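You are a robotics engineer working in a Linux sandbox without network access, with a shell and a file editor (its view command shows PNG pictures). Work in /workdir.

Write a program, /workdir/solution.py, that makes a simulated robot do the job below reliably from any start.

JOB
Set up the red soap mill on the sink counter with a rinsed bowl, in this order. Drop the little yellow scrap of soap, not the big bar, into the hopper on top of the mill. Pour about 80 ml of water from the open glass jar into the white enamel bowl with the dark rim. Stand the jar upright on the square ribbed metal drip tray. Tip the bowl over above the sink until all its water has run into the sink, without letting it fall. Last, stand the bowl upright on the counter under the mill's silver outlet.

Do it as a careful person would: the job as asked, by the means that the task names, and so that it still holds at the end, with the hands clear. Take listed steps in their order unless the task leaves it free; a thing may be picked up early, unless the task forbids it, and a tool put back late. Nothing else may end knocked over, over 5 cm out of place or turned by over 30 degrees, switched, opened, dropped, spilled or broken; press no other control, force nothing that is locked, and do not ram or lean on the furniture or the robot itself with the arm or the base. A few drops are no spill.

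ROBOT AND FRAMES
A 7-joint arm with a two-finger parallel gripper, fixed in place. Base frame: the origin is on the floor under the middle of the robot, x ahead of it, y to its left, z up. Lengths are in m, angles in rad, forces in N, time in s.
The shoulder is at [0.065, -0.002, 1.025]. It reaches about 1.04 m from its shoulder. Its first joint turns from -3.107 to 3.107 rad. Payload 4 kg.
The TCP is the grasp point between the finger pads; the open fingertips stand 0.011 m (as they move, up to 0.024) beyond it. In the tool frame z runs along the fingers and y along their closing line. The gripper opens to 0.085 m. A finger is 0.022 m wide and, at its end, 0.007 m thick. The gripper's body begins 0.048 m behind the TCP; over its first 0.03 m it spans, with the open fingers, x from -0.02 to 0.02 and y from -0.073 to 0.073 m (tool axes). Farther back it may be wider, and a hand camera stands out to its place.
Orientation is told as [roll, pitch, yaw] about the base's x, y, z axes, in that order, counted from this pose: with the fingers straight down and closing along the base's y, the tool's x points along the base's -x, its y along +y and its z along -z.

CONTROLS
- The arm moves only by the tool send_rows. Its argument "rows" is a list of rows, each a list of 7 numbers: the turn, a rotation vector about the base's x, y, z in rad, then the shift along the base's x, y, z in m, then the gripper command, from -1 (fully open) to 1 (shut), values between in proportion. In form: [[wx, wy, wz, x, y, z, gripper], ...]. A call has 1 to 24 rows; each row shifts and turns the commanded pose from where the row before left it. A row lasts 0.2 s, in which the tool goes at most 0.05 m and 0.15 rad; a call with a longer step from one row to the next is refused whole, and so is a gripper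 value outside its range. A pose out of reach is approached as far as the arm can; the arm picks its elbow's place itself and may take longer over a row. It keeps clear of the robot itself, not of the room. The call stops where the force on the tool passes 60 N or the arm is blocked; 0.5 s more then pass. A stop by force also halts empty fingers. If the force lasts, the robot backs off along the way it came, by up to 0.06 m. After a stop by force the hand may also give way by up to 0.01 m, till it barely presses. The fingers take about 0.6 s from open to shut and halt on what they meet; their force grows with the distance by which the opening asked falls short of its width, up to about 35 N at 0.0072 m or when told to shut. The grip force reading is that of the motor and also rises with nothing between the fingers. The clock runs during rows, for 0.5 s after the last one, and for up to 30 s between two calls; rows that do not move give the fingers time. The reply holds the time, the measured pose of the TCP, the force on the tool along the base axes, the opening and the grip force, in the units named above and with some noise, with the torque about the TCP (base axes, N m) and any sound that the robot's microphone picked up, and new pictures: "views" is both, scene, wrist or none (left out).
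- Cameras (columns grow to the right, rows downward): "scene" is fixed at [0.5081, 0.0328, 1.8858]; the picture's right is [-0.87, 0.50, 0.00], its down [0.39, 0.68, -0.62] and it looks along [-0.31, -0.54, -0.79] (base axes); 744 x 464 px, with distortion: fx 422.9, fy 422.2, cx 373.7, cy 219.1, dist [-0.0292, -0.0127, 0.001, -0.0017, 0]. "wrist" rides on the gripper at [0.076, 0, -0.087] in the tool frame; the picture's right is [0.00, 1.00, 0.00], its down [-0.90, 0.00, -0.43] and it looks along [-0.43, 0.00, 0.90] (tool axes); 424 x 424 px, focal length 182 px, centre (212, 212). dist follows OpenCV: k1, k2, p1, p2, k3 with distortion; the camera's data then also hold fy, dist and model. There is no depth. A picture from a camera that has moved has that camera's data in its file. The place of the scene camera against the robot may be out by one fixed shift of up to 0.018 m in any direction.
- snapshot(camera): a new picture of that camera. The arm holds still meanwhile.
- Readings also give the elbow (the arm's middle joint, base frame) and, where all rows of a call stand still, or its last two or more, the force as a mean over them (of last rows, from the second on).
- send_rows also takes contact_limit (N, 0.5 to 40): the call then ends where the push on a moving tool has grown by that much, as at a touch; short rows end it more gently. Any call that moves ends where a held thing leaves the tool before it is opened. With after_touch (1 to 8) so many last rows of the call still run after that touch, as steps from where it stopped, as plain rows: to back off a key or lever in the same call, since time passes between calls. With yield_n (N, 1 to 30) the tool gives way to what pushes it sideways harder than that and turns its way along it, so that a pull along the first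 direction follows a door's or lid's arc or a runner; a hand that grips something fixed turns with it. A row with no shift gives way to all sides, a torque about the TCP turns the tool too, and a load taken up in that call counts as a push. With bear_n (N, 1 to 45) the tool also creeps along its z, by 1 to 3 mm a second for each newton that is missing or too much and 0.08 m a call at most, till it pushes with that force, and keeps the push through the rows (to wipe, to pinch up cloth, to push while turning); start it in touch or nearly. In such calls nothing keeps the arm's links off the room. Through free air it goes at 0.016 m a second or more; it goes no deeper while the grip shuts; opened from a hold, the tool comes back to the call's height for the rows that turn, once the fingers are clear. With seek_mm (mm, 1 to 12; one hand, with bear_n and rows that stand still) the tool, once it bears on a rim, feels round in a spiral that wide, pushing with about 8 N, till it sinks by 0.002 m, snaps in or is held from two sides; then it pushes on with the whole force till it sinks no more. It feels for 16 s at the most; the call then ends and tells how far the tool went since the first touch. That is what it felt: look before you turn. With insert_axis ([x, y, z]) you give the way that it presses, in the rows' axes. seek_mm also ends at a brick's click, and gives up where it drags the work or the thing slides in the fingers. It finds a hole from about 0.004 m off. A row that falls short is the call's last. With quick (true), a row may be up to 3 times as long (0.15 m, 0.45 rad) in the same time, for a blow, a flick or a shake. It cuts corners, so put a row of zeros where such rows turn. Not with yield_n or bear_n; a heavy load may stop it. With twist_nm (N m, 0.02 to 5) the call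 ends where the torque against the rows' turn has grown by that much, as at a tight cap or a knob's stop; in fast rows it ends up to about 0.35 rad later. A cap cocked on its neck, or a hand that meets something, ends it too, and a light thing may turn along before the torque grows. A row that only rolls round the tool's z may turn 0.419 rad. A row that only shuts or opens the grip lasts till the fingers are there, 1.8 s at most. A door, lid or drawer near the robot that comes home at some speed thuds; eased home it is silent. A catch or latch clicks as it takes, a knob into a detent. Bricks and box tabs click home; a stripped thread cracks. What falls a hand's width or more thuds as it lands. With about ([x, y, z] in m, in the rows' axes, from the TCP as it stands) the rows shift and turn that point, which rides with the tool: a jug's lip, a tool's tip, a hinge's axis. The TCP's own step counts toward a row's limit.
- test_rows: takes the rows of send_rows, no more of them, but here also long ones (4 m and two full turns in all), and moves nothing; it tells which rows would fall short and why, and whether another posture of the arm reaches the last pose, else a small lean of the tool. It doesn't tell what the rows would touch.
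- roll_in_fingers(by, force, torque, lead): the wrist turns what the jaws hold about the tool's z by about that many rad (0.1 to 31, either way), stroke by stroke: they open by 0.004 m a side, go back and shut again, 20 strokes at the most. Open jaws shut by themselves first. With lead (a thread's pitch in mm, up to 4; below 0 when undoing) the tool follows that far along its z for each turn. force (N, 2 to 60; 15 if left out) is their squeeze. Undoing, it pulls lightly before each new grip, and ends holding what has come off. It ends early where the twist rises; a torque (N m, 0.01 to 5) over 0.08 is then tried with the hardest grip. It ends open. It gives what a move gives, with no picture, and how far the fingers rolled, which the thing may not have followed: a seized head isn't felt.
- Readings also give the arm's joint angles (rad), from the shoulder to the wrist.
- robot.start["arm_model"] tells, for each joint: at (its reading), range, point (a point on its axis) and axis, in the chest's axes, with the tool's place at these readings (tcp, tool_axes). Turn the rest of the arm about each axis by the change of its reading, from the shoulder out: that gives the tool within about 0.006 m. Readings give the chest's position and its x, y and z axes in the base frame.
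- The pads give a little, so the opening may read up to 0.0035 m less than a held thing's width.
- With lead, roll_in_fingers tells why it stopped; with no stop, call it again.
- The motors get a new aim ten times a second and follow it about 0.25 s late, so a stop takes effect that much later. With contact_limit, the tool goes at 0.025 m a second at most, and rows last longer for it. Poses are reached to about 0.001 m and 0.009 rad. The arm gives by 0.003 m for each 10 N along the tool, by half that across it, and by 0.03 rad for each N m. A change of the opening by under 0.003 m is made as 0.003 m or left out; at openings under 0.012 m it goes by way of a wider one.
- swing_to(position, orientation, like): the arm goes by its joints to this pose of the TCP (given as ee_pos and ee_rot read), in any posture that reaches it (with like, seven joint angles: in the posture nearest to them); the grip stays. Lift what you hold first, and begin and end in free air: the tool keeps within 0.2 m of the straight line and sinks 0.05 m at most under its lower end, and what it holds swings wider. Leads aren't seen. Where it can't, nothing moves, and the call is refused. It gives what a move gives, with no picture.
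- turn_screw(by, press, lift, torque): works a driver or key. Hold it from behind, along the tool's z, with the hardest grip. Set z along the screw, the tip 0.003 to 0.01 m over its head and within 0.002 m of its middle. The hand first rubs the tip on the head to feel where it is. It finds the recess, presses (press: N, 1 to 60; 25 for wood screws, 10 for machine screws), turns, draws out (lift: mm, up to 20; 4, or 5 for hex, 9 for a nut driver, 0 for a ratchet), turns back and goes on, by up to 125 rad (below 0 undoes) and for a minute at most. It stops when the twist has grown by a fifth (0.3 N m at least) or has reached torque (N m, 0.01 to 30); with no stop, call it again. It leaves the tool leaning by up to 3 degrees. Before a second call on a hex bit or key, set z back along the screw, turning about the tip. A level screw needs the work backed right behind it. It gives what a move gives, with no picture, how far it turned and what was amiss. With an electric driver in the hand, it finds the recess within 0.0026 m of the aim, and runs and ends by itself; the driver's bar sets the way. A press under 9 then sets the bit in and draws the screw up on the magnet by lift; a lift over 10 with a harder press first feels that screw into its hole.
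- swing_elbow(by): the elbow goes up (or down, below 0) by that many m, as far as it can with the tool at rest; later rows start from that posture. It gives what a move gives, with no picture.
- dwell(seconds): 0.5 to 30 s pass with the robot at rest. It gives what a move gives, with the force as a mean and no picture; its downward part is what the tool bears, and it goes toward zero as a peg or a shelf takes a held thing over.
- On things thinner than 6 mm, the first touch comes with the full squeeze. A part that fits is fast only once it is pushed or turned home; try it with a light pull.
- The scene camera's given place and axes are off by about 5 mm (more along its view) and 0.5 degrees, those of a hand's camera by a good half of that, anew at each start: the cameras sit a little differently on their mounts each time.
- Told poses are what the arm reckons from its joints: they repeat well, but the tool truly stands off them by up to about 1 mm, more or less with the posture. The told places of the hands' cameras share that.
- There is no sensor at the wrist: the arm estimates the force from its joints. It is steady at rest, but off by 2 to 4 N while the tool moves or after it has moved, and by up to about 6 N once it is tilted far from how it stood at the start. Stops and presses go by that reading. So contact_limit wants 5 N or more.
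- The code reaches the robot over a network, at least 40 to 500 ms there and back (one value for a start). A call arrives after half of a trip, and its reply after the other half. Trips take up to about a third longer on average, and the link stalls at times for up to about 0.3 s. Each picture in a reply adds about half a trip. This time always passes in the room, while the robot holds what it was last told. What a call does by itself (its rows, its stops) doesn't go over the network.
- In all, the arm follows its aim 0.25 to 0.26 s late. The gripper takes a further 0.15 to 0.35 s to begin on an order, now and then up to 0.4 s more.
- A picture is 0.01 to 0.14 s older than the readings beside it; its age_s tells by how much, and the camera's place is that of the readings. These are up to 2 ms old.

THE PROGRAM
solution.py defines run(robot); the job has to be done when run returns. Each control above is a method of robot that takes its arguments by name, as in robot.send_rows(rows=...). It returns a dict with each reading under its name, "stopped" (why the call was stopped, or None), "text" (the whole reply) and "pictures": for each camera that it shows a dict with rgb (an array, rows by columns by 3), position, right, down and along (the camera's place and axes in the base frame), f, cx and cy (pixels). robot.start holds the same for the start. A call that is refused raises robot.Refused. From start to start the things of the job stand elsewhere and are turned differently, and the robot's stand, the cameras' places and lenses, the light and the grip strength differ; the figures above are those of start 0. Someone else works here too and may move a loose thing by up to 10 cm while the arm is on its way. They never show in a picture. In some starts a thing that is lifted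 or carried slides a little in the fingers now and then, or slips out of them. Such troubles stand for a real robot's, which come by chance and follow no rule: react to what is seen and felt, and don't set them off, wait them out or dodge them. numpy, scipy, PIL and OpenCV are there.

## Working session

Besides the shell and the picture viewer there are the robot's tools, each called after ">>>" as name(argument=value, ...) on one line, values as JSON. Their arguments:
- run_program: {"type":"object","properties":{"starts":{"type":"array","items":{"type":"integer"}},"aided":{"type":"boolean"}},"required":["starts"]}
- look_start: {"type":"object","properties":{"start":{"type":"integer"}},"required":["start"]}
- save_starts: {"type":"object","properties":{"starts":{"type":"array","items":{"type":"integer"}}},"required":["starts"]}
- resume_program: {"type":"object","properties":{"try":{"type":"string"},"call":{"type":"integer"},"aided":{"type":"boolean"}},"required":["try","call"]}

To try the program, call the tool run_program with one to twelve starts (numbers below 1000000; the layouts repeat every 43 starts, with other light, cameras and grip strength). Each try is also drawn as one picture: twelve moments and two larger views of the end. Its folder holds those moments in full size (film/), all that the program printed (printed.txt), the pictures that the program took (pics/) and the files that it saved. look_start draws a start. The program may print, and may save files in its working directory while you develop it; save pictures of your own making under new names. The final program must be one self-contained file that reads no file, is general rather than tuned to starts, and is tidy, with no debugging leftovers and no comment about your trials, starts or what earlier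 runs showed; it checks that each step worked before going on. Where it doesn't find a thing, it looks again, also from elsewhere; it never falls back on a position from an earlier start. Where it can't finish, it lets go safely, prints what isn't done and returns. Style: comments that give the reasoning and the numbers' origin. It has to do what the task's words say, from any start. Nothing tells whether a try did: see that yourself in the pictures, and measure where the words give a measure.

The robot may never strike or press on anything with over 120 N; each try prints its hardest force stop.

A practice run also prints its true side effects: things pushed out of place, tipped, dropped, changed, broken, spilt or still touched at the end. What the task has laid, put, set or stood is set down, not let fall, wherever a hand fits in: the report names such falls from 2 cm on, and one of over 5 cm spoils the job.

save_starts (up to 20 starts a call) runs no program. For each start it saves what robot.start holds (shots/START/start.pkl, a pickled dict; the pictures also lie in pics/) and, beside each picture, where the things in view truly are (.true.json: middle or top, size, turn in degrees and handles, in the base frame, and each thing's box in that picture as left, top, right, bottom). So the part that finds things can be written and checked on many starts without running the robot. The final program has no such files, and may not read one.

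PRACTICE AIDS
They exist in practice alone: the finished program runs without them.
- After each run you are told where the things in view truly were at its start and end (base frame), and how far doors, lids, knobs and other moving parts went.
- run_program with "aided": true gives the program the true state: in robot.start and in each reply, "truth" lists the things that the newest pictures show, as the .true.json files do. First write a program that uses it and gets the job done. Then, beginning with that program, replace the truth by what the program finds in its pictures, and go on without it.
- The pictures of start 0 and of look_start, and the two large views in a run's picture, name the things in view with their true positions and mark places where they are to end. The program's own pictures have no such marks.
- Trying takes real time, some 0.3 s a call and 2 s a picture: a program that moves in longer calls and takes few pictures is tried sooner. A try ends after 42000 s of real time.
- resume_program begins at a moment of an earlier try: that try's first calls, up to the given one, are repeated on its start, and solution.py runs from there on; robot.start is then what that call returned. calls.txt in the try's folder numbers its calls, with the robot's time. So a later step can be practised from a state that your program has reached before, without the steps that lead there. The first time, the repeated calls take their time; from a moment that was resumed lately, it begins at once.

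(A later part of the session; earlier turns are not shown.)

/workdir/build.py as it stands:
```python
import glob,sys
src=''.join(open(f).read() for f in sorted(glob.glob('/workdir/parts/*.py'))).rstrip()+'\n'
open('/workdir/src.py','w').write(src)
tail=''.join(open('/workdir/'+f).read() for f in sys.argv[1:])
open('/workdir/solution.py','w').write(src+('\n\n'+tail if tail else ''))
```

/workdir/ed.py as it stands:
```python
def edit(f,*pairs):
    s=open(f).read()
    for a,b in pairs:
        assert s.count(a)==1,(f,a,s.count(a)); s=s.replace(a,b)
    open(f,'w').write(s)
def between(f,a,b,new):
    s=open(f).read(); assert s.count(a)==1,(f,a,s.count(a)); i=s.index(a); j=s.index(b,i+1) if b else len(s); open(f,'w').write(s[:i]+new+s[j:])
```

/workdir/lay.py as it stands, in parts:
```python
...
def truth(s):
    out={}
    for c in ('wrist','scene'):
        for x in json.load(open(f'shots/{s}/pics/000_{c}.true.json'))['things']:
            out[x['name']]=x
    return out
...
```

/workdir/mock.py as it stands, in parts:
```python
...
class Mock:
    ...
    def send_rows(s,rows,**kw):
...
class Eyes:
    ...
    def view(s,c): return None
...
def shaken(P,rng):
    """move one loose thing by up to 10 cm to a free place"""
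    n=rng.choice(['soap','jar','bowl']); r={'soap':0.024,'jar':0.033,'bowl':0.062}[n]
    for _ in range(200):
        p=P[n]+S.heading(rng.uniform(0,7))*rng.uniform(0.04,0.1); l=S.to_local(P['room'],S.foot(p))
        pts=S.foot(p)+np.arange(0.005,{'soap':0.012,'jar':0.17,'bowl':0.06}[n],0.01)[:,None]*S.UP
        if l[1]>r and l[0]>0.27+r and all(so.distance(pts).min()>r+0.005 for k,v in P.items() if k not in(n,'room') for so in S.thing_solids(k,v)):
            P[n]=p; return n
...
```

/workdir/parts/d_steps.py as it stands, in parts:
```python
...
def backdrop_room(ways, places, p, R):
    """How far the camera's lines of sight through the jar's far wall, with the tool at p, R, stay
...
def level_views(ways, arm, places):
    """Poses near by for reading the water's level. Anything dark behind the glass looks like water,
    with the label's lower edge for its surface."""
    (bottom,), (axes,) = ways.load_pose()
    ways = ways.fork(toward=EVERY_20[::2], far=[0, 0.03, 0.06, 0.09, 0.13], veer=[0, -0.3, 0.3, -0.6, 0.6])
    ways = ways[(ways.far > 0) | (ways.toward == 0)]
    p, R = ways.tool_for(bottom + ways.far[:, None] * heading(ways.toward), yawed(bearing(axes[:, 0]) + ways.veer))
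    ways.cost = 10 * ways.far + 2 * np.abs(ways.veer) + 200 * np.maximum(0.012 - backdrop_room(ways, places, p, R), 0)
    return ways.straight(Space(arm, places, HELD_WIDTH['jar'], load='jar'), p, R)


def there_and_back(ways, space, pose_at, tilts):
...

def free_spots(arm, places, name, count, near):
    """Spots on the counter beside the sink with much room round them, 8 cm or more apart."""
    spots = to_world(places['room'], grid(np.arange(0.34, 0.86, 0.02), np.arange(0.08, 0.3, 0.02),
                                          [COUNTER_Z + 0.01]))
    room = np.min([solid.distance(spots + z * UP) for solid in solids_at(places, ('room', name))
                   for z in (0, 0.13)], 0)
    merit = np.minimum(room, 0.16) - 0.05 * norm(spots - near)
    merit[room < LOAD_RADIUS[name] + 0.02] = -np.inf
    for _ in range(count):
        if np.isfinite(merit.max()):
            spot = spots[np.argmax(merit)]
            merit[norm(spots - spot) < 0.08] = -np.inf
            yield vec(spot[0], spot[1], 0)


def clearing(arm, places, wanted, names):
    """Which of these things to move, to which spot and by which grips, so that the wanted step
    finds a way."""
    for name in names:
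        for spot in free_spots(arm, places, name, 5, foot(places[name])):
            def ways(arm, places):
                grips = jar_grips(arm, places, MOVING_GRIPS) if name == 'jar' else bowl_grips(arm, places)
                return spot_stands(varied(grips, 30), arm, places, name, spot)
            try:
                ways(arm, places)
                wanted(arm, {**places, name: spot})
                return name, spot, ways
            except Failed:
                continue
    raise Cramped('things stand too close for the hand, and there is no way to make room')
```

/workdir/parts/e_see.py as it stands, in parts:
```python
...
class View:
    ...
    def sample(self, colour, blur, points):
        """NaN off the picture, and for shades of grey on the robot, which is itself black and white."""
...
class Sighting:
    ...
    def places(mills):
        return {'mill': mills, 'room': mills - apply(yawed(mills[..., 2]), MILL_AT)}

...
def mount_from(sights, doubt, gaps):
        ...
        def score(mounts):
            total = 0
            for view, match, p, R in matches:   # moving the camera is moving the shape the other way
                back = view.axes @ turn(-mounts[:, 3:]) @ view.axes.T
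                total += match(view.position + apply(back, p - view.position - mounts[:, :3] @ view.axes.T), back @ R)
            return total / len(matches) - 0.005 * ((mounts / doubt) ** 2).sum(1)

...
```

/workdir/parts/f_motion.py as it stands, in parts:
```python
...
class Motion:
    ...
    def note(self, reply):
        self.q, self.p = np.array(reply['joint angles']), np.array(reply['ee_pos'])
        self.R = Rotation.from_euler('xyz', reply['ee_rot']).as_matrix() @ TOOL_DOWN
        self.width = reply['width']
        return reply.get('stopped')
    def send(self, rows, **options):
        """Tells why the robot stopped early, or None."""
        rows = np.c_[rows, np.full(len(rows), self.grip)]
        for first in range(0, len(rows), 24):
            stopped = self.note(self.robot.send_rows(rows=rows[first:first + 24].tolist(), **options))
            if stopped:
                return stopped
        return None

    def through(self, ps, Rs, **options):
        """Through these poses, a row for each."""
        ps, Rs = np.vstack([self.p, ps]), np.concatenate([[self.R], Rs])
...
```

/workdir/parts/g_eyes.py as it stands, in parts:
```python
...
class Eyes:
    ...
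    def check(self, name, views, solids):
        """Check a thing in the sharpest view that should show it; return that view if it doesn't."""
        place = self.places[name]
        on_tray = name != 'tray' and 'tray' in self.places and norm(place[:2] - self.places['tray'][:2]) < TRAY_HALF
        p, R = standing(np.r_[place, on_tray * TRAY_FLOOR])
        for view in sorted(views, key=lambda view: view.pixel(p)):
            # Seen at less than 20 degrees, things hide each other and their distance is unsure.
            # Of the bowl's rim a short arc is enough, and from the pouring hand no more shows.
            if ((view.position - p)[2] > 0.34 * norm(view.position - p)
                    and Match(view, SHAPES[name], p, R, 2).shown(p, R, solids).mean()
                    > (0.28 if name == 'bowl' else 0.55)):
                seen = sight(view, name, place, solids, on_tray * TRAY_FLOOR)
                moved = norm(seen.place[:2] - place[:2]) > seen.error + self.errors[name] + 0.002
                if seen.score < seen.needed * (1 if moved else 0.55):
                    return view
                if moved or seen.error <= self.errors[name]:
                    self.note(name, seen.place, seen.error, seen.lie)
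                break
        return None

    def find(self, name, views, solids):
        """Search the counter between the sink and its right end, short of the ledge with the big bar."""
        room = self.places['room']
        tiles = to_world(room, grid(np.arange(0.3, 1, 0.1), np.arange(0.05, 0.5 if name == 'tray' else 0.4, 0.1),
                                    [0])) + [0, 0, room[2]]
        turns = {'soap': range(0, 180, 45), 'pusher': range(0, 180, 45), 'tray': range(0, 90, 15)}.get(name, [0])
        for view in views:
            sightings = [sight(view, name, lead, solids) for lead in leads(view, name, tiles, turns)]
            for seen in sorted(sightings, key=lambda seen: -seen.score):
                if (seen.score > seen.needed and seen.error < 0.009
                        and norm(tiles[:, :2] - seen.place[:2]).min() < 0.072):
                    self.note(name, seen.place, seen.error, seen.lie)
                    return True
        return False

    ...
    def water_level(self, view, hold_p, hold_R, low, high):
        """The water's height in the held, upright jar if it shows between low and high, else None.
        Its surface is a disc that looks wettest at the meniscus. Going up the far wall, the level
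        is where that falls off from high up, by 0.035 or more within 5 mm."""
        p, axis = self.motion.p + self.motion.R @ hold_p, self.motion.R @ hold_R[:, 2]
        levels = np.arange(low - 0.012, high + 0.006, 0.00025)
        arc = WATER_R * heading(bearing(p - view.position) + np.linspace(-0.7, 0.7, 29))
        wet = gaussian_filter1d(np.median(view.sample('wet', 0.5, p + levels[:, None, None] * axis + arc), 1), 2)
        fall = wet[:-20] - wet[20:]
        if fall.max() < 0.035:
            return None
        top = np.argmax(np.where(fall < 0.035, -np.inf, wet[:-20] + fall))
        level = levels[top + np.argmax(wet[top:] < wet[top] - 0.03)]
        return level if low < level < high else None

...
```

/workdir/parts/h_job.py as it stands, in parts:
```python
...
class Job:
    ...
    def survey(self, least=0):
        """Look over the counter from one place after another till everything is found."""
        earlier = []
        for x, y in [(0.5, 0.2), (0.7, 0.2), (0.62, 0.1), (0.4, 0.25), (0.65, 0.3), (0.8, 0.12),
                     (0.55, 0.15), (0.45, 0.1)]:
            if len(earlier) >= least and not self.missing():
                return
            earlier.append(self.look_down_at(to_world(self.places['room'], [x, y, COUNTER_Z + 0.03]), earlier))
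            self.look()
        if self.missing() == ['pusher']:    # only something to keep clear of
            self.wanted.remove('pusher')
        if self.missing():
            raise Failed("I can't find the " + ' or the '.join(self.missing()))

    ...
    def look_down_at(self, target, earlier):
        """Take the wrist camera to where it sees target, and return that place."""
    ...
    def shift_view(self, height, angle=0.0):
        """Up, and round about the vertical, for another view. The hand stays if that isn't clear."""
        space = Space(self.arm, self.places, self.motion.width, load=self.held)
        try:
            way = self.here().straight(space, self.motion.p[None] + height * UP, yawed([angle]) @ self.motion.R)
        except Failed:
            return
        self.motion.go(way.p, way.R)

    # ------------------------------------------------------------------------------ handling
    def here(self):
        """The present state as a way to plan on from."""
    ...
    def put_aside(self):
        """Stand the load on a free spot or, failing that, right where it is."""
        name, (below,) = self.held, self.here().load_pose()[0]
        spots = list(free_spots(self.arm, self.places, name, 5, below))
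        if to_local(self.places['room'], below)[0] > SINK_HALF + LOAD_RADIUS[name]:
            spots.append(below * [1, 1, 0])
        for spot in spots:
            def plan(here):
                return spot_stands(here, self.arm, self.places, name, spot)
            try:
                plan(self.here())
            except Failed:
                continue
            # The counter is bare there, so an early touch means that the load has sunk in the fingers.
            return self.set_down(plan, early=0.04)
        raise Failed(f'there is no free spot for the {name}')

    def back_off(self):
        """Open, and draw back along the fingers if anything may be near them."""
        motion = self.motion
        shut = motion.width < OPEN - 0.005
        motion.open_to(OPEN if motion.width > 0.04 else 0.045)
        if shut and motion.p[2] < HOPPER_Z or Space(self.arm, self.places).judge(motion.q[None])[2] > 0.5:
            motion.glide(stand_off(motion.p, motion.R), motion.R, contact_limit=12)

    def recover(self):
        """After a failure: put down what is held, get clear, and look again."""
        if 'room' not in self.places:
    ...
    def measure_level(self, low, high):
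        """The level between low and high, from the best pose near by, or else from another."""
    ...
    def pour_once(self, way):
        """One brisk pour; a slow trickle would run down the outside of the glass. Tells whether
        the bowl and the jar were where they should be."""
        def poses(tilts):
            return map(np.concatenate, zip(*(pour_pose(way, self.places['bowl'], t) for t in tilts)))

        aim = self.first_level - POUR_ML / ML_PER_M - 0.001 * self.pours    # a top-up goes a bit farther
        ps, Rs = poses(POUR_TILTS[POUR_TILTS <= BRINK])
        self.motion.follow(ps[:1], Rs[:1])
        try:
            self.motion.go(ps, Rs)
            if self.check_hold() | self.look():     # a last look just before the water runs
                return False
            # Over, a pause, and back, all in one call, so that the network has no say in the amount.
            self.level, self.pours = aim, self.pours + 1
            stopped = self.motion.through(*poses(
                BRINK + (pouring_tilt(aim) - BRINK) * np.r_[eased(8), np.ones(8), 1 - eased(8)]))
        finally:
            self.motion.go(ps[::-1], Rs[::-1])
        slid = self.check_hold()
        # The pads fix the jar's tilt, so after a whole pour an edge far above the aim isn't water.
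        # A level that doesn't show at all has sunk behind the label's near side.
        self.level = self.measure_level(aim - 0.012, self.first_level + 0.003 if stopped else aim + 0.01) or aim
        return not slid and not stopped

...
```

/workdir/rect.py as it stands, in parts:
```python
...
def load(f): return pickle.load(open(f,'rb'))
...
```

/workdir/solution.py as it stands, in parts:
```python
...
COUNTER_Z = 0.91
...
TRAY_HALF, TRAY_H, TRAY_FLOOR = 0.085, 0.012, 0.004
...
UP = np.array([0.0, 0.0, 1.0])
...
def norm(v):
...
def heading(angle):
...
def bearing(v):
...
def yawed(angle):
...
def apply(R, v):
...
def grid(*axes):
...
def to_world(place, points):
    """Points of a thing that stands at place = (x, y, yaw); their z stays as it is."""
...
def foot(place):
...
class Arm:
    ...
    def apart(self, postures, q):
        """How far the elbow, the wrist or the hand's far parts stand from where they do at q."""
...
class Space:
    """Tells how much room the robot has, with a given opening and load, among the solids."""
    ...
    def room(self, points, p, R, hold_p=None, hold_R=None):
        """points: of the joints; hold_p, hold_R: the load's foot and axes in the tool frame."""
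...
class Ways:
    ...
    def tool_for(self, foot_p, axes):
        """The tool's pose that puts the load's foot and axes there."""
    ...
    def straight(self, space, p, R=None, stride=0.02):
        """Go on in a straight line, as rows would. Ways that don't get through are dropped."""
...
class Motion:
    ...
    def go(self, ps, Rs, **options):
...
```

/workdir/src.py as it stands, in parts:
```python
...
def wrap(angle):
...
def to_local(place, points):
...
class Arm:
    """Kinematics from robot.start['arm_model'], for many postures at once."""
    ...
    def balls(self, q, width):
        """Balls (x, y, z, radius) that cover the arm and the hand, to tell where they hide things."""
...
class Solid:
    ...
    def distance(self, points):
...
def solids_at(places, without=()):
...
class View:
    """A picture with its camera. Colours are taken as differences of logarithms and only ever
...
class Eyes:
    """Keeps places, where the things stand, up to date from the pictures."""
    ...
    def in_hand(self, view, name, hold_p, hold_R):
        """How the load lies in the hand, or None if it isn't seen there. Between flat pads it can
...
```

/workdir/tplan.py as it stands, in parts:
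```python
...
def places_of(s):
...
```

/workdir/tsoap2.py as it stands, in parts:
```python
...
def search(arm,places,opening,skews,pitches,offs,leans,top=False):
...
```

>>> run_program(starts=[19,21,24,25,26], aided=true)

```text
start 19: the program ran to its end; ended at 96 s after 51 calls; force stops 0; side effects: none; picture: runs/027_start19/film.png
truly, at the start (base frame, m): soap end middle [0.405, -0.421, 0.916], turned -76.0 degrees; soap mill hopper top [0.53, -0.5, 1.086], turned -90.0 degrees; glass jar middle [0.483, -0.24, 0.996], turned -112.0 degrees; enamel bowl middle [0.52, -0.106, 0.94], turned 70.0 degrees; drip tray top [0.705, -0.26, 0.911], turned -180.0 degrees; sink bowl middle [0.696, 0.22, 0.752], turned -90.0 degrees; mill catch spot top [0.53, -0.412, 0.91], turned -180.0 degrees
truly, at the end (base frame, m): soap end middle [0.525, -0.507, 1.091], turned -94.0 degrees; soap mill hopper top [0.53, -0.5, 1.086], turned -90.0 degrees; glass jar middle [0.483, -0.24, 0.996], turned -112.0 degrees; enamel bowl middle [0.52, -0.106, 0.94], turned 70.0 degrees; drip tray top [0.705, -0.26, 0.911], turned -180.0 degrees; sink bowl middle [0.696, 0.22, 0.752], turned -90.0 degrees; mill catch spot top [0.53, -0.412, 0.91], turned -180.0 degrees; soap mill crank middle [0.53, -0.517, 1.045], turned to 0.0 degrees (shut 0.0, open 360.0); soap mill pusher middle [0.67, -0.47, 0.951], turned -90.0 degrees; conditioner dispenser plunger middle [0.835, -0.51, 1.178], slid to -0.0 (shut 0.0, open 0.022); dosing cup middle [0.525, -0.74, 0.948], turned -90.0 degrees; iron water filter tap middle [0.83, -0.291, 1.229], turned to 0.0 degrees (shut 0.0, open 90.0); detergent dispenser plunger middle [0.835, -0.7, 1.178], slid to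 -0.0 (shut 0.0, open 0.022); ribbed drip tray middle [0.705, -0.26, 0.916], turned -180.0 degrees; top wash counter drawer middle [0.627, -0.509, 0.787], slid to 0.0 (shut 0.0, open 0.475)
truly, parts that move: iron water filter tap turns from 0 (shut) to 90 (open) degrees: 0 at the start, 0 to 0 on the way, 0 at the end; soap mill crank turns from 0 (shut) to 360 (open) degrees: -0 at the start, -0 to -0 on the way, 0 at the end; conditioner dispenser plunger slides from 0 (shut) to 22 (open) mm: -0 at the start, -0 to -0 on the way, -0 at the end; top wash counter drawer slides from 0 (shut) to 475 (open) mm: 0 at the start, 0 to 0 on the way, 0 at the end; second wash counter drawer slides from 0 (shut) to 475 (open) mm: 0 at the start, 0 to 0 on the way, 0 at the end; detergent dispenser plunger slides from 0 (shut) to 22 (open) mm: -0 at the start, -0 to -0 on the way, -0 at the end
  change at call 9 [('mill', 39), ('room', 39)]
  SLIP soap call 24 width 0.0020
the soap scrap into the hopper: a move was stopped (the held thing left the tool)
  change at call 29 [('soap', 'new')]
  took soap width 0.0259 
All steps are done.
calls 51 pictures 20 t 94.9 cpu 16

start 21: the program ran to its end; ended at 85 s after 49 calls; force stops 0; side effects: none; picture: runs/027_start21/film.png
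truly, at the start (base frame, m): soap end middle [0.165, -0.52, 0.916], turned -35.0 degrees; soap mill hopper top [0.021, -0.728, 1.086], turned -135.0 degrees; glass jar middle [0.173, -0.626, 0.996], turned 50.0 degrees; enamel bowl middle [0.327, -0.524, 0.94], turned -105.0 degrees; drip tray top [0.378, -0.746, 0.911], turned 135.0 degrees; sink bowl middle [0.648, -0.337, 0.752], turned -135.0 degrees; mill catch spot top [0.083, -0.666, 0.91], turned 135.0 degrees
truly, at the end (base frame, m): soap end middle [0.024, -0.734, 1.091], turned 50.0 degrees; soap mill hopper top [0.021, -0.728, 1.086], turned -135.0 degrees; glass jar middle [0.173, -0.626, 0.996], turned 50.0 degrees; enamel bowl middle [0.327, -0.524, 0.94], turned -105.0 degrees; drip tray top [0.378, -0.746, 0.911], turned 135.0 degrees; sink bowl middle [0.648, -0.337, 0.752], turned -135.0 degrees; mill catch spot top [0.083, -0.666, 0.91], turned 135.0 degrees; soap mill crank middle [0.009, -0.74, 1.045], turned to 0.0 degrees (shut 0.0, open 360.0); soap mill pusher middle [0.141, -0.806, 0.951], turned -135.0 degrees; conditioner dispenser plunger middle [0.23, -0.951, 1.178], slid to -0.0 (shut 0.0, open 0.022); iron water filter tap middle [0.381, -0.793, 1.229], turned to 0.0 degrees (shut 0.0, open 90.0); dosing cup middle [-0.088, -0.958, 0.948], turned -135.0 degrees; top wash counter drawer middle [0.083, -0.803, 0.787], slid to 0.0 (shut 0.0, open 0.475)
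truly, parts that move: tap spout turns from 0 (shut) to 60 (open) degrees: 0 at the start, 0 to 0 on the way, 0 at the end; iron water filter tap turns from 0 (shut) to 90 (open) degrees: 0 at the start, 0 to 0 on the way, 0 at the end; soap mill crank turns from 0 (shut) to 360 (open) degrees: -0 at the start, -0 to -0 on the way, 0 at the end; conditioner dispenser plunger slides from 0 (shut) to 22 (open) mm: -0 at the start, -0 to -0 on the way, -0 at the end; top wash counter drawer slides from 0 (shut) to 475 (open) mm: 0 at the start, 0 to 0 on the way, 0 at the end; second wash counter drawer slides from 0 (shut) to 475 (open) mm: 0 at the start, 0 to 0 on the way, 0 at the end
  change at call 6 [('bowl', 'new')]
  SLIP soap call 22 width 0.0015
the soap scrap into the hopper: a move was stopped (the held thing left the tool)
  change at call 27 [('soap', 'new')]
  took soap width 0.0260 
All steps are done.
calls 49 pictures 20 t 84.9 cpu 17

start 24: the program ran to its end; ended at 81 s after 49 calls; force stops 0; side effects: none; picture: runs/027_start24/film.png
truly, at the start (base frame, m): soap end middle [0.442, -0.218, 0.916], turned -124.0 degrees; soap mill hopper top [0.53, -0.45, 1.086], turned -90.0 degrees; glass jar middle [0.617, -0.283, 0.996], turned 179.0 degrees; enamel bowl middle [0.44, -0.062, 0.94], turned 2.0 degrees; drip tray top [0.76, -0.177, 0.911], turned -180.0 degrees; sink bowl middle [0.696, 0.27, 0.752], turned -90.0 degrees; mill catch spot top [0.53, -0.362, 0.91], turned -180.0 degrees; tap spout middle [0.852, 0.27, 1.182], turned to 0.0 degrees (shut 0.0, open 60.0); ribbed drip tray middle [0.76, -0.177, 0.916], turned -180.0 degrees
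truly, at the end (base frame, m): soap end middle [0.532, -0.444, 1.092], turned 70.0 degrees; soap mill hopper top [0.53, -0.45, 1.086], turned -90.0 degrees; glass jar middle [0.617, -0.283, 0.996], turned 179.0 degrees; enamel bowl middle [0.44, -0.062, 0.94], turned 2.0 degrees; drip tray top [0.76, -0.177, 0.911], turned -180.0 degrees; sink bowl middle [0.696, 0.27, 0.752], turned -90.0 degrees; mill catch spot top [0.53, -0.362, 0.91], turned -180.0 degrees; soap mill crank middle [0.53, -0.467, 1.045], turned to -0.0 degrees (shut 0.0, open 360.0); soap mill pusher middle [0.67, -0.42, 0.951], turned -90.0 degrees; conditioner dispenser plunger middle [0.835, -0.46, 1.178], slid to -0.0 (shut 0.0, open 0.022); dosing cup middle [0.58, -0.657, 0.948], turned -90.0 degrees; iron water filter tap middle [0.83, -0.241, 1.229], turned to 0.0 degrees (shut 0.0, open 90.0); detergent dispenser plunger middle [0.835, -0.65, 1.178], slid to -0.0 (shut 0.0, open 0.022); top wash counter drawer middle [0.627, -0.459, 0.787], slid to 0.0 (shut 0.0, open 0.475)
truly, parts that move: tap spout turns from 0 (shut) to 60 (open) degrees: 0 at the start, 0 to 0 on the way, 0 at the end; soap mill crank turns from 0 (shut) to 360 (open) degrees: -0 at the start, -0 to -0 on the way, -0 at the end; iron water filter tap turns from 0 (shut) to 90 (open) degrees: 0 at the start, 0 to 0 on the way, 0 at the end; conditioner dispenser plunger slides from 0 (shut) to 22 (open) mm: -0 at the start, -0 to -0 on the way, -0 at the end; top wash counter drawer slides from 0 (shut) to 475 (open) mm: 0 at the start, 0 to 0 on the way, 0 at the end; detergent dispenser plunger slides from 0 (shut) to 22 (open) mm: -0 at the start, -0 to -0 on the way, -0 at the end; second wash counter drawer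 slides from 0 (shut) to 475 (open) mm: 0 at the start, 0 to 0 on the way, 0 at the end
  SLIP soap call 20 width 0.0017
the soap scrap into the hopper: a move was stopped (the held thing left the tool)
  change at call 25 [('soap', 'new')]
  took soap width 0.0261 
All steps are done.
calls 49 pictures 20 t 81.2 cpu 16

start 25: the program ran to its end; ended at 91 s after 49 calls; force stops 0; side effects: none; picture: runs/027_start25/film.png
truly, at the start (base frame, m): soap end middle [0.015, -0.613, 0.916], turned 130.0 degrees; soap mill hopper top [-0.014, -0.764, 1.086], turned -135.0 degrees; glass jar middle [0.194, -0.651, 0.996], turned 1.0 degrees; enamel bowl middle [0.243, -0.482, 0.94], turned 88.0 degrees; drip tray top [0.339, -0.735, 0.911], turned 135.0 degrees; sink bowl middle [0.613, -0.372, 0.752], turned -135.0 degrees; mill catch spot top [0.048, -0.701, 0.91], turned 135.0 degrees; sponge middle [0.727, 0.049, 0.926]; sponge middle [0.8, 0.121, 0.926]; kettle switch middle [0.895, -0.1, 0.948], turned to 0.0 degrees (shut 0.0, open 14.0)
truly, at the end (base frame, m): soap end middle [-0.002, -0.77, 1.097], turned -135.0 degrees; soap mill hopper top [-0.014, -0.764, 1.086], turned -135.0 degrees; glass jar middle [0.194, -0.651, 0.996], turned 1.0 degrees; enamel bowl middle [0.243, -0.482, 0.94], turned 88.0 degrees; drip tray top [0.339, -0.735, 0.911], turned 135.0 degrees; sink bowl middle [0.613, -0.372, 0.752], turned -135.0 degrees; mill catch spot top [0.048, -0.701, 0.91], turned 135.0 degrees; soap mill crank middle [-0.026, -0.776, 1.045], turned to 0.0 degrees (shut 0.0, open 360.0); soap mill pusher middle [0.106, -0.841, 0.951], turned -135.0 degrees; conditioner dispenser plunger middle [0.194, -0.986, 1.178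], slid to -0.0 (shut 0.0, open 0.022); dosing cup middle [-0.127, -0.948, 0.948], turned -135.0 degrees; iron water filter tap middle [0.346, -0.828, 1.229], turned to 0.0 degrees (shut 0.0, open 90.0); detergent dispenser plunger middle [0.06, -1.121, 1.178], slid to -0.0 (shut 0.0, open 0.022); top wash counter drawer middle [0.048, -0.838, 0.787], slid to 0.0 (shut 0.0, open 0.475)
truly, parts that move: kettle switch turns from 0 (shut) to 14 (open) degrees: 0 at the start, 0 to 0 on the way, 0 at the end; tap spout turns from 0 (shut) to 60 (open) degrees: 0 at the start, 0 to 0 on the way, 0 at the end; tap lever turns from 0 (shut) to 40 (open) degrees: -0 at the start, -0 to -0 on the way, -0 at the end; iron water filter tap turns from 0 (shut) to 90 (open) degrees: 0 at the start, 0 to 0 on the way, 0 at the end; soap mill crank turns from 0 (shut) to 360 (open) degrees: -0 at the start, -0 to -0 on the way, 0 at the end; conditioner dispenser plunger slides from 0 (shut) to 22 (open) mm: -0 at the start, -0 to -0 on the way, -0 at the end; top wash counter drawer slides from 0 (shut) to 475 (open) mm: 0 at the start, 0 to 0 on the way, 0 at the end; detergent dispenser plunger slides from 0 (shut) to 22 (open) mm: -0 at the start, -0 to -0 on the way, -0 at the end
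  SLIP soap call 21 width 0.0020
the soap scrap into the hopper: a move was stopped (the held thing left the tool)
  change at call 26 [('soap', 'new')]
  took soap width 0.0119 edge
All steps are done.
calls 49 pictures 20 t 90.9 cpu 14

start 26: the program ran to its end; ended at 450 s after 209 calls; force stops 0; side effects: soap end on the floor; soap end was dropped, not set down; picture: runs/027_start26/film.png
truly, at the start (base frame, m): soap end middle [0.071, -0.496, 0.916], turned -39.0 degrees; soap mill hopper top [0.092, -0.658, 1.086], turned -135.0 degrees; glass jar middle [0.018, -0.566, 0.996], turned 121.0 degrees; enamel bowl middle [0.206, -0.588, 0.94], turned -61.0 degrees; drip tray top [0.396, -0.679, 0.911], turned 135.0 degrees; sink bowl middle [0.719, -0.266, 0.752], turned -135.0 degrees; mill catch spot top [0.154, -0.595, 0.91], turned 135.0 degrees; sponge middle [0.833, 0.155, 0.926]
truly, at the end (base frame, m): soap end middle [0.01, -0.504, 0.006], turned 79.0 degrees; soap mill hopper top [0.092, -0.658, 1.086], turned -135.0 degrees; glass jar middle [0.018, -0.566, 0.996], turned 121.0 degrees; enamel bowl middle [0.206, -0.588, 0.94], turned -61.0 degrees; drip tray top [0.396, -0.679, 0.911], turned 135.0 degrees; sink bowl middle [0.719, -0.266, 0.752], turned -135.0 degrees; mill catch spot top [0.154, -0.595, 0.91], turned 135.0 degrees
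truly, parts that move: tap spout turns from 0 (shut) to 60 (open) degrees: 0 at the start, 0 to 0 on the way, 0 at the end; iron water filter tap turns from 0 (shut) to 90 (open) degrees: 0 at the start, 0 to 0 on the way, 0 at the end; tap lever turns from 0 (shut) to 40 (open) degrees: -0 at the start, -0 to -0 on the way, -0 at the end; soap mill crank turns from 0 (shut) to 360 (open) degrees: -0 at the start, -0 to -0 on the way, -0 at the end; conditioner dispenser plunger slides from 0 (shut) to 22 (open) mm: -0 at the start, -0 to -0 on the way, -0 at the end; top wash counter drawer slides from 0 (shut) to 475 (open) mm: 0 at the start, 0 to 0 on the way, 0 at the end; detergent dispenser plunger slides from 0 (shut) to 22 (open) mm: -0 at the start, -0 to -0 on the way, -0 at the end; second wash counter drawer slides from 0 (shut) to 475 (open) mm: 0 at the start, 0 to 0 on the way, 0 at the end
  TEXT 24 drop_soap>_take2>take>follow>go>glide>through>_send2>send ['heard: thud, thud']
  SLIP soap call 25 width 0.0011
the soap scrap into the hopper: a move was stopped (the held thing left the tool)
the soap scrap into the hopper: I can't find the soap
the soap scrap into the hopper: I can't find the soap
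the soap scrap into the hopper: I can't find the soap
the soap scrap into the hopper: I can't find the soap
Not done: the soap scrap into the hopper; 80 ml into the bowl; the jar onto the tray; the bowl emptied over the sink; the bowl under the outlet
calls 209 pictures 80 t 449.0 cpu 77
```

```bash
cd /workdir; export OMP_NUM_THREADS=1 OPENBLAS_NUM_THREADS=1; cat tw11.py | head -40; cat > tga.py <<'E'
import sys,glob,pickle,numpy as np,src as S
from scipy.spatial.transform import Rotation as Rot
np.set_printoptions(precision=1,suppress=True,linewidth=170)
O=[]
for run in sorted(glob.glob('runs/01[24]*')+glob.glob('runs/02[56]*')):
    L=[]
    for f in sorted(glob.glob(run+'/v*.pkl')):
        d=pickle.load(open(f,'rb'))
        if d['held']!='jar' or not d.get('truth') or 'check_hold' not in d['who']: continue
        t=[x for x in d['truth'] if x['name']=='glass jar']; r=d['reading']
        if not t or t[0].get('tilt',0)>3: continue
        p=np.array(r['ee_pos']); R=Rot.from_euler('xyz',r['ee_rot']).as_matrix()@S.TOOL_DOWN
        arm=S.Arm(pickle.load(open(run+'/start.pkl','rb'))); v=S.View(d,arm.balls(np.array(r['joint angles']),r['width']),d['mounts']['wrist'])
        class M: pass
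        m=M(); m.p,m.R=p,R; hp,hR=d['hold']; h=S.Eyes(None,m).in_hand(v,'jar',hp,hR)
        if h is None: continue
        tr=hR.T@(R.T@(np.array(t[0]['centre'])-p))-[0,0,0.0865]; est=hR.T@h[0]
        L.append(np.r_[tr,est]*1000)
        if 'pour_once' in d['who']: break
    if L: L=np.array(L[:3]).mean(0); O.append(L); print(run[5:],'true',L[:3],'est',L[3:],'err',L[3:]-L[:3])
O=np.array(O); print('sd true',O[:,0].std(),'sd est',O[:,3].std(),'sd err',(O[:,3]-O[:,0]).std(),np.corrcoef(O[:,0],O[:,3])[0,1])
E
python3 tga.py
```

```text
from tsee import *
import sys
from scipy.spatial.transform import Rotation as Ro
rows_=[]
for d in dirs(sys.argv[1]):
    n=int(d.split('start')[1]); L=pickle.load(open(d+'/log.pkl','rb')); txt=open(d+'/printed.txt').read(); arm=S.Arm(pickle.load(open(d+'/start.pkl','rb')))
    if n==144: continue
    try: tilt,after=(float(re.findall(r'tilt ([\d.]+)',txt)[0]),float(re.findall(r'level ([\d.]+)',txt)[1]))
    except IndexError: continue
    first=float(re.findall(r'level ([\d.]+)',txt)[0])
    V=[pickle.load(open(f,'rb')) for f in sorted(glob.glob(d+'/v*.pkl'))]
    for k,(c,name,who,kw,r) in enumerate(L):
        if re.search('(pour_down_to|pour_once)>through',who):
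            a=L[k-1][4]; p,R=tool(a); p1,R1=tool(r); q=np.array(a['joint angles']); rows=np.array(kw['rows']); ax=rows[3,:3]/np.linalg.norm(rows[3,:3])
            Rk,pk,qq=R,p,q
            for row in rows[:12]:
                Rk=Ro.from_rotvec(row[:3]).as_matrix()@Rk; pk=pk+row[3:6]; qq=arm.track(qq[None],pk[None],Rk[None])[0]
            up=lambda R:abs(np.degrees(np.arcsin(R[2,1]))); side=np.sign(R[2,1])
            v=[v for v in V if v['call']<c][-1]; hp,hR=v['hold']; rj=lambda R:np.degrees(np.arccos((R@hR)[2,2]))
            res=after-(41-3.95*(tilt-88))
            f=dict(res=res,first=first,tilt=tilt,brink=up(R)-66,end=up(R1)-66,jb=rj(R)-66,dt=r['t']-a['t'],reach=np.linalg.norm(p[:2]),grip=r['grasp_force'],side=side,hy=hp[1]*1000*side,hx=hp[0]*1000,w=r['width']*1000,tq=a['ft_torque']@ax,dq7=abs(qq-q)[6],dq5=abs(qq-q)[4],dq1=abs(qq-q)[0],q6=abs(q[5]),my=v['mounts']['wrist'][1]*1000,mz=v['mounts']['wrist'][2]*1000,mrx=v['mounts']['wrist'][3]*1000)
            u=[v for v in V if 'measure_level' in v['who']][0]; ws=[1000*x[4]['width'] for x in L[k-8:k+4]]; gs=[x[4]['grasp_force'] for x in L[k-8:k+4]]
            w0=np.mean([1000*x[4]['width'] for x in L[:3]])
            f.update(dy=(hp[1]-u['hold'][0][1])*1000*side,uy=u['hold'][0][1]*1000*side,wm=np.mean(ws),wsd=np.std(ws),gm=np.mean(gs),w0=w0,pitch=np.degrees(np.arcsin(-tool(u['reading'])[1][2,2])),lipz=(p+R@(hp+hR[:,2]*0.173))[2]*1000,gh=-(hR.T@hp)[2]*1000,ga=(hR.T@hp)[0]*1000, lean=np.degrees(np.arccos((tool(u['reading'])[1]@u['hold'][1])[2,2])))
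            rows_.append(f); print(d[5:8],n,' '.join('%s %.2f'%(k,f[k]) for k in 'res dy uy wm wsd gm w0 pitch gh ga'.split()))
            break
K=list(rows_[0]); X=np.array([[f[k] for k in K] for f in rows_])
print('sd',X[:,0].std(),'mean',X[:,0].mean())
print(' '.join('%s %.2f'%(k,np.corrcoef(X[:,0],X[:,i])[0,1]) for i,k in enumerate(K)))
pickle.dump((K,X),open('res.pkl','wb'))Traceback (most recent call last):
  File "/workdir/tga.py", line 13, in <module>
    arm=S.Arm(pickle.load(open(run+'/start.pkl','rb'))); v=S.View(d,arm.balls(np.array(r['joint angles']),r['width']),d['mounts']['wrist'])
                                                                                                                      ~^^^^^^^^^^
KeyError: 'mounts'
```

```bash
cd /workdir; export OMP_NUM_THREADS=1 OPENBLAS_NUM_THREADS=1; sed -i "s/if d\['held'\]!='jar'/if 'mounts' not in d or d['held']!='jar'/" tga.py; python3 tga.py
```

```text
014_start10 true [  1.1   0.2 -87.9] est [  1.3   0.2 -89.4] err [ 0.2  0.1 -1.5]
014_start13 true [   1.1    0.7 -106. ] est [   0.7    0.1 -105.5] err [-0.4 -0.5  0.5]
014_start14 true [  0.3   0.8 -89.8] est [  0.    0.2 -90.9] err [-0.3 -0.6 -1. ]
014_start18 true [  -0.4   -0.3 -100.6] est [  -0.4   -0.4 -100. ] err [ 0.  -0.1  0.5]
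014_start2 true [  0.5   0.1 -90.8] est [ -0.4  -0.7 -91.7] err [-1.  -0.8 -0.9]
014_start4 true [  0.6   0.  -98.9] est [  0.8   0.  -99.6] err [ 0.2  0.  -0.7]
025_start20 true [   0.9    0.2 -100.3] est [   1.8    0.1 -100.9] err [ 0.9 -0.1 -0.6]
025_start22 true [   0.3    0.2 -130.8] est [   1.2    0.4 -130.8] err [ 0.9  0.2 -0. ]
026_start19 true [   0.8    0.2 -122.2] est [   0.5   -0.6 -122.4] err [-0.3 -0.7 -0.2]
026_start20 true [   2.6   -0.1 -100.2] est [   2.7    0.5 -100.7] err [ 0.1  0.6 -0.5]
026_start21 true [   0.3   -0.3 -104.4] est [  -0.5    0.  -104.2] err [-0.8  0.3  0.2]
026_start22 true [  -0.5    0.3 -130.1] est [   0.3    0.3 -129.8] err [0.8 0.  0.3]
sd true 0.7690827043641948 sd est 0.9169404352061559 sd err 0.5927529304162295 0.7663834994361952
```

```bash
cd /workdir; export OMP_NUM_THREADS=1 OPENBLAS_NUM_THREADS=1; python3 - <<'E'
from ed import edit
edit('parts/f_motion.py',
("""            stopped = self.note(self.robot.send_rows(rows=rows[first:first + 24].tolist(), **options))
            if stopped:
                return stopped
""","""            try:
                stopped = self.note(self.robot.send_rows(rows=rows[first:first + 24].tolist(), **options))
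            except self.robot.Refused as why:
                return f'refused: {why}'
            if stopped:
                return stopped
"""))
E
python3 build.py; python3 - <<'E'
import ast,re,collections
s=open('/workdir/solution.py').read(); t=ast.parse(s)
names=collections.Counter(re.findall(r'[A-Za-z_]\w*',s))
defs=set()
for n in ast.walk(t):
    if isinstance(n,(ast.FunctionDef,ast.ClassDef)): defs.add(n.name)
    if isinstance(n,ast.Name) and isinstance(n.ctx,ast.Store): defs.add(n.id)
    if isinstance(n,ast.Attribute) and isinstance(n.ctx,ast.Store): defs.add(n.attr)
    if isinstance(n,ast.arg): defs.add(n.arg)
    if isinstance(n,ast.alias): defs.add((n.asname or n.name))
print('once:',[d for d in defs if names[d]==1])
loads={n.attr for n in ast.walk(t) if isinstance(n,ast.Attribute) and isinstance(n.ctx,ast.Load)}
print('attrs never read:',{n.attr for n in ast.walk(t) if isinstance(n,ast.Attribute) and isinstance(n.ctx,ast.Store)}-loads)
for f in ast.walk(t):
    if isinstance(f,ast.FunctionDef):
        ld={n.id for n in ast.walk(f) if isinstance(n,ast.Name) and isinstance(n.ctx,ast.Load)}
        un=({n.id for n in ast.walk(f) if isinstance(n,ast.Name) and isinstance(n.ctx,ast.Store)}|{a.arg for a in f.args.args})-ld-{'_','self'}
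        if un: print(f.name,un)
L=s.split('\n'); print(len(L),collections.Counter(min(len(l)//5*5,125) for l in L if len(l)>=100))
for i,l in enumerate(L):
    if len(l)>110: print(i+1,len(l),l.strip()[:60])
print([l.strip() for l in L if re.search(r'\b(trial|run \d|start \d|earlier run|practice|debug|truth)',l) and '#' in l])
E
```

```text
once: ['__len__', '__call__', '__getitem__']
attrs never read: set()
free_spots {'arm'}
probes {'others'}
probes {'others'}
2027 Counter({100: 64, 105: 25, 110: 10, 115: 4})
838 115 p, R = ways.tool_for(bottom + ways.far[:, None] * heading(wa
839 118 ways.cost = 10 * ways.far + 2 * np.abs(ways.veer) + 200 * np
1302 118 total += match(view.position + apply(back, p - view.position
1496 116 on_tray = name != 'tray' and 'tray' in self.places and norm(
1516 113 tiles = to_world(room, grid(np.arange(0.3, 1, 0.1), np.arang
1518 113 turns = {'soap': range(0, 180, 45), 'pusher': range(0, 180, 
1575 113 wet = gaussian_filter1d(np.median(view.sample('wet', 0.5, p 
1644 111 earlier.append(self.look_down_at(to_world(self.places['room'
1682 112 way = self.here().straight(space, self.motion.p[None] + heig
1965 112 self.level = self.measure_level(aim - 0.012, self.first_leve
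[]
```

```bash
cd /workdir; export OMP_NUM_THREADS=1 OPENBLAS_NUM_THREADS=1; python3 - <<'E'
from ed import edit
edit('parts/d_steps.py',
("""    p, R = ways.tool_for(bottom + ways.far[:, None] * heading(ways.toward), yawed(bearing(axes[:, 0]) + ways.veer))
    ways.cost = 10 * ways.far + 2 * np.abs(ways.veer) + 200 * np.maximum(0.012 - backdrop_room(ways, places, p, R), 0)
""","""    p, R = ways.tool_for(bottom + ways.far[:, None] * heading(ways.toward),
                         yawed(bearing(axes[:, 0]) + ways.veer))
    lacking = np.maximum(0.012 - backdrop_room(ways, places, p, R), 0)
    ways.cost = 10 * ways.far + 2 * np.abs(ways.veer) + 200 * lacking
"""),
("def free_spots(arm, places, name, count, near):","def free_spots(places, name, near):"),
('''"""Spots on the counter beside the sink with much room round them, 8 cm or more apart."""''','''"""Up to five spots on the counter beside the sink with much room round them, 8 cm or more apart."""'''),
("    for _ in range(count):\n        if np.isfinite(merit.max()):","    for _ in range(5):\n        if np.isfinite(merit.max()):"),
("free_spots(arm, places, name, 5, foot(places[name]))","free_spots(places, name, foot(places[name]))"))
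edit('parts/e_see.py',
("""                total += match(view.position + apply(back, p - view.position - mounts[:, :3] @ view.axes.T), back @ R)
""","""                offset = p - view.position - mounts[:, :3] @ view.axes.T
                total += match(view.position + apply(back, offset), back @ R)
"""))
edit('parts/g_eyes.py',
("""        on_tray = name != 'tray' and 'tray' in self.places and norm(place[:2] - self.places['tray'][:2]) < TRAY_HALF
""","""        on_tray = (name != 'tray' and 'tray' in self.places
                   and norm(place[:2] - self.places['tray'][:2]) < TRAY_HALF)
"""),
("""        room = self.places['room']
        tiles = to_world(room, grid(np.arange(0.3, 1, 0.1), np.arange(0.05, 0.5 if name == 'tray' else 0.4, 0.1),
                                    [0])) + [0, 0, room[2]]
        turns = {'soap': range(0, 180, 45), 'pusher': range(0, 180, 45), 'tray': range(0, 90, 15)}.get(name, [0])
""","""        room, depth = self.places['room'], 0.5 if name == 'tray' else 0.4
        tiles = to_world(room, grid(np.arange(0.3, 1, 0.1), np.arange(0.05, depth, 0.1), [0])) + room[2] * UP
        turns = {'soap': range(0, 180, 45), 'pusher': range(0, 180, 45),
                 'tray': range(0, 90, 15)}.get(name, [0])
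"""),
("""        wet = gaussian_filter1d(np.median(view.sample('wet', 0.5, p + levels[:, None, None] * axis + arc), 1), 2)
""","""        wet = view.sample('wet', 0.5, p + levels[:, None, None] * axis + arc)
        wet = gaussian_filter1d(np.median(wet, 1), 2)
"""))
edit('parts/h_job.py',
("""            earlier.append(self.look_down_at(to_world(self.places['room'], [x, y, COUNTER_Z + 0.03]), earlier))
""","""            target = to_world(self.places['room'], [x, y, COUNTER_Z + 0.03])
            earlier.append(self.look_down_at(target, earlier))
"""),
("""        space = Space(self.arm, self.places, self.motion.width, load=self.held)
        try:
            way = self.here().straight(space, self.motion.p[None] + height * UP, yawed([angle]) @ self.motion.R)
        except Failed:
            return
        self.motion.go(way.p, way.R)
""","""        motion = self.motion
        space = Space(self.arm, self.places, motion.width, load=self.held)
        try:
            way = self.here().straight(space, motion.p[None] + height * UP, yawed([angle]) @ motion.R)
        except Failed:
            return
        motion.go(way.p, way.R)
"""),
("""        self.level = self.measure_level(aim - 0.012, self.first_level + 0.003 if stopped else aim + 0.01) or aim
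""","""        highest = self.first_level + 0.003 if stopped else aim + 0.01
        self.level = self.measure_level(aim - 0.012, highest) or aim
"""),
("free_spots(self.arm, self.places, name, 5, below)","free_spots(self.places, name, below)"))
E
python3 build.py; awk 'length>110' solution.py | wc -l; cat tplan.py | head -20; (timeout 1500 python3 mock.py "range(43)" > mock_a.txt 2>&1; timeout 1500 python3 mock.py "range(43)" 1 > mock_b.txt 2>&1; timeout 1500 python3 mock.py "range(43)" 2 > mock_c.txt 2>&1) 
```

```text
0
import sys,time,pickle,numpy as np
import src as S, lay
np.set_printoptions(precision=2,suppress=True,linewidth=170)
def places_of(s):
    t=lay.truth(s)
    if 'soap end' not in t: t={**lay.truth(s+43 if s+43<60 else s),**t}
    o,F,yaw=lay.frame(t); a=np.radians(yaw)
    pl=lambda p,y:np.array([p[0],p[1],y])
    P=dict(room=pl(o+F@[-0.72,-0.15,0],a),mill=pl(o,a),pusher=pl(o+F@[-0.03,0.14,0],a))
    for k,n in (('soap','soap end'),('jar','glass jar'),('bowl','enamel bowl'),('tray','drip tray')):
        if n in t: P[k]=pl(lay.P(t[n]),np.radians(t[n]['yaw']))
    if s==28: P['soap']=np.array([0.153,-0.742,np.radians(-98)])
    return P
def one(s,which):
    st=pickle.load(open(f'shots/{s}/start.pkl','rb')); arm=S.Arm(st); P=places_of(s); out='%2d'%s; yaw=P['room'][2]
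    D=lambda a:int(round(np.degrees(S.wrap(a-yaw))))
    if 's' in which and 'soap' in P:
        t=time.time()
        try:
            w=S.soap_grips(arm,P); n=len(w); w=w.best(1); out+=' soap n%3d c%.1f p%3d o%d'%(n,w.cost[0],np.degrees(w.pitch[0]),w.opening[0]*1000)
Still running in the background as job /tmp/bash_jobs.1000/f8a8e2e95b13 (pid 10852).
```

```bash
cd /workdir; for f in mock_?.txt; do echo $f $(wc -l < $f); grep -v "| Poured about 78 ml. / All steps are done.$" $f | cut -c1-330; done
```

```text
mock_a.txt 43
mock_b.txt 30
14 soap calls 19 swing 2 cpu 145 | the soap scrap into the hopper: things stand too close for the hand, and there is no way to make room / the soap scrap into the hopper: things stand too close for the hand, and there is no way to make room / the soap scrap into the hopper: things stand too close for the hand, and there is no wa
```

```bash
cd /workdir; for f in mock_?.txt; do echo $f $(wc -l < $f); grep -v "| Poured about 78 ml. / All steps are done.$" $f | cut -c1-230; done
```

```text
mock_a.txt 43
mock_b.txt 43
14 soap calls 19 swing 2 cpu 145 | the soap scrap into the hopper: things stand too close for the hand, and there is no way to make room / the soap scrap into the hopper: things stand too close for the hand, and there is no way to
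mock_c.txt 24
 7 soap calls 20 swing 3 cpu 173 | the soap scrap into the hopper: things stand too close for the hand, and there is no way to make room / the soap scrap into the hopper: things stand too close for the hand, and there is no way to
```

```bash
cd /workdir; export OMP_NUM_THREADS=1 OPENBLAS_NUM_THREADS=1; python3 - <<'E'
import numpy as np, pickle, src as S, mock, glob
np.set_printoptions(precision=3,suppress=True,linewidth=170)
def show(P):
    return {k:S.to_local(P['mill'],S.foot(v))[:2].round(3).tolist() for k,v in P.items() if k not in('mill','room')}
for n,seed in ((14,1),(7,2)):
    P=mock.places_of(n); b=show(P)['soap']; mock.shaken(P,np.random.default_rng(seed*100+n)); print(n,b,show(P),'base',S.to_local(P['mill'],[0,0,0])[:2],'yaw',np.degrees(S.wrap(P['soap'][2]-P['mill'][2])).round())
# real moves seen in logs
for run in sorted(glob.glob('runs/0*')):
    last={}
    for f in sorted(glob.glob(run+'/v*.pkl')):
        d=pickle.load(open(f,'rb'))
        if 'places' not in d or 'mill' not in d['places']: continue
        if d['held']: last.pop(d['held'],None)
        if 'drag' in d['who']: last.pop('soap',None)
        for k,v in d['places'].items():
            if k in('mill','room'): continue
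            if k in last and S.norm(v[:2]-last[k][:2])>0.02:
                P=d['places']; room=min((so.distance(S.foot(v)+0.006*S.UP),so.name) for so in S.solids_at(P,('room',k)))
                print(run[5:],d['call'],k,S.to_local(P['mill'],S.foot(last[k]))[:2],'->',S.to_local(P['mill'],S.foot(v))[:2],'%.3f %s'%room)
            last[k]=v
E
```

```text
14 [0.131, -0.061] {'pusher': [-0.03, 0.14], 'soap': [0.206, -0.045], 'jar': [-0.193, 0.058], 'bowl': [-0.273, -0.086], 'tray': [-0.18, 0.23]} base [-0.55 -0.53] yaw 11.0
7 [0.121, -0.054] {'pusher': [-0.03, 0.14], 'soap': [0.126, 0.015], 'jar': [-0.142, -0.062], 'bowl': [-0.271, -0.047], 'tray': [-0.173, 0.23]} base [-0.55 -0.53] yaw -30.0
011_start13 18 soap [-0.17  -0.003] -> [-0.133  0.034] 0.109 mill
011_start23 19 soap [-0.25   0.091] -> [-0.195  0.061] 0.084 tray
014_start10 29 bowl [-0.379  0.041] -> [-0.22 -0.07] 0.134 real bowl
014_start13 28 bowl [-0.309 -0.088] -> [ 0.12 -0.07] 0.070 mill
014_start14 31 bowl [-0.273 -0.087] -> [-0.3   0.07] 0.082 tray
014_start18 29 bowl [-0.365  0.089] -> [-0.24 -0.07] 0.143 real bowl
014_start2 30 bowl [-0.228  0.062] -> [-0.3  -0.07] 0.092 real bowl
014_start4 31 bowl [-0.327  0.031] -> [ 0.12 -0.07] 0.070 mill
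015_start105 18 soap [-0.078 -0.124] -> [-0.009 -0.097] 0.052 mill
016_start119 18 soap [-0.08  0.05] -> [-0.133  0.027] 0.096 tray
019_start130 15 soap [-0.022 -0.102] -> [-0.043 -0.054] 0.034 mill
023_start173 5 bowl [-0.36   0.003] -> [-0.2  -0.07] 0.116 real bowl
024_start137 5 bowl [-0.342  0.039] -> [-0.2  -0.07] 0.120 real bowl
025_start21 30 soap [-0.25  -0.045] -> [-0.256 -0.067] 0.095 jar
025_start22 16 soap [-0.302 -0.125] -> [-0.238 -0.077] 0.069 bowl
025_start22 41 soap [-0.238 -0.076] -> [-0.213 -0.066] 0.082 bowl
027_start21 30 soap [-0.251 -0.045] -> [-0.257 -0.066] 0.095 jar
027_start25 29 soap [-0.126 -0.086] -> [-0.137 -0.118] 0.147 mill
```

```bash
cd /workdir; export OMP_NUM_THREADS=1 OPENBLAS_NUM_THREADS=1; cat tsoap.py | head -30; python3 - <<'E'
import numpy as np, pickle, src as S, lay, tplan, re, glob
for n in range(43):
    P=tplan.places_of(n); t=lay.truth(n)
    s=S.to_local(P['mill'],S.foot(P['soap']))[:2].round(3) if 'soap' in P else None
    c=[S.to_local(P['mill'],np.r_[lay.P(v)[:2],0])[:2].round(3).tolist()+[v.get('size')] for k,v in t.items() if 'cup' in k]
    if s is None or s[0]>0.0 or c: print(n,s,c)
E
```

```text
"""how often is there a grip on a scrap that has been moved at random?"""
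import sys,time,pickle,numpy as np, src as S
from tplan import places_of
def case(n,seed):
    P=places_of(n); rng=np.random.default_rng(seed*100+n)
    if seed==0: return P
    while True:
        p=P['soap']+S.heading(rng.uniform(0,7))*rng.uniform(0.04,0.1); p[2]=rng.uniform(0,3.14); l=S.to_local(P['room'],S.foot(p))
        pts=S.to_world(p,S.grid((-.02,0,.02),(-.013,0,.013),(0.916,)))
        if l[1]>0.02 and l[0]>0.3 and all(so.distance(pts).min()>0.005 for k,v in P.items() if k not in('soap','room') for so in S.thing_solids(k,v)):
            P['soap']=p; return P
def one(a):
    n,seed=a; arm=S.Arm(pickle.load(open(f'shots/{n}/start.pkl','rb'))); P=case(n,seed); t=time.time()
    try: w=S.soap_grips(arm,P); r='ok%d'%(w.opening[0]*1000)
    except S.Failed:
        try: r='clear_'+S.clearing(arm,P,S.soap_grips,['jar','bowl'])[0]
        except S.Failed: r='FAIL'
    return n,seed,r,(S.to_local(P['mill'],S.foot(P['soap']))[:2]*1000).round().astype(int).tolist(),int(np.degrees(P['soap'][2]-P['mill'][2]))%180,round(time.time()-t)
if __name__=='__main__':
    from multiprocessing import Pool
    from collections import Counter
    with Pool(2) as p: R=p.map(one,[(n,s) for s in eval(sys.argv[1]) for n in range(43)],1)
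    print(Counter(r[2] for r in R)); print([r for r in R if r[2]=='FAIL']); pickle.dump(R,open('tsoap.pkl','wb'))
2 [ 0.04 -0.08] [[0.214, 0.05, [0.058, 0.058, 0.075]]]
7 [ 0.12 -0.05] []
10 [ 0.06 -0.1 ] []
14 [ 0.13 -0.06] []
17 [ 0.04 -0.1 ] []
18 [ 0.02 -0.12] []
20 [ 0.1  -0.14] []
23 [-0.25  0.09] [[0.305, 0.049, [0.058, 0.058, 0.075]]]
36 [ 0.04 -0.09] []
```

```bash
cd /workdir; python3 build.py; cmp src.py solution.py && md5sum solution.py
```

```text
d2dd0e1b87c6f80412cdbd4af198f512  solution.py
```

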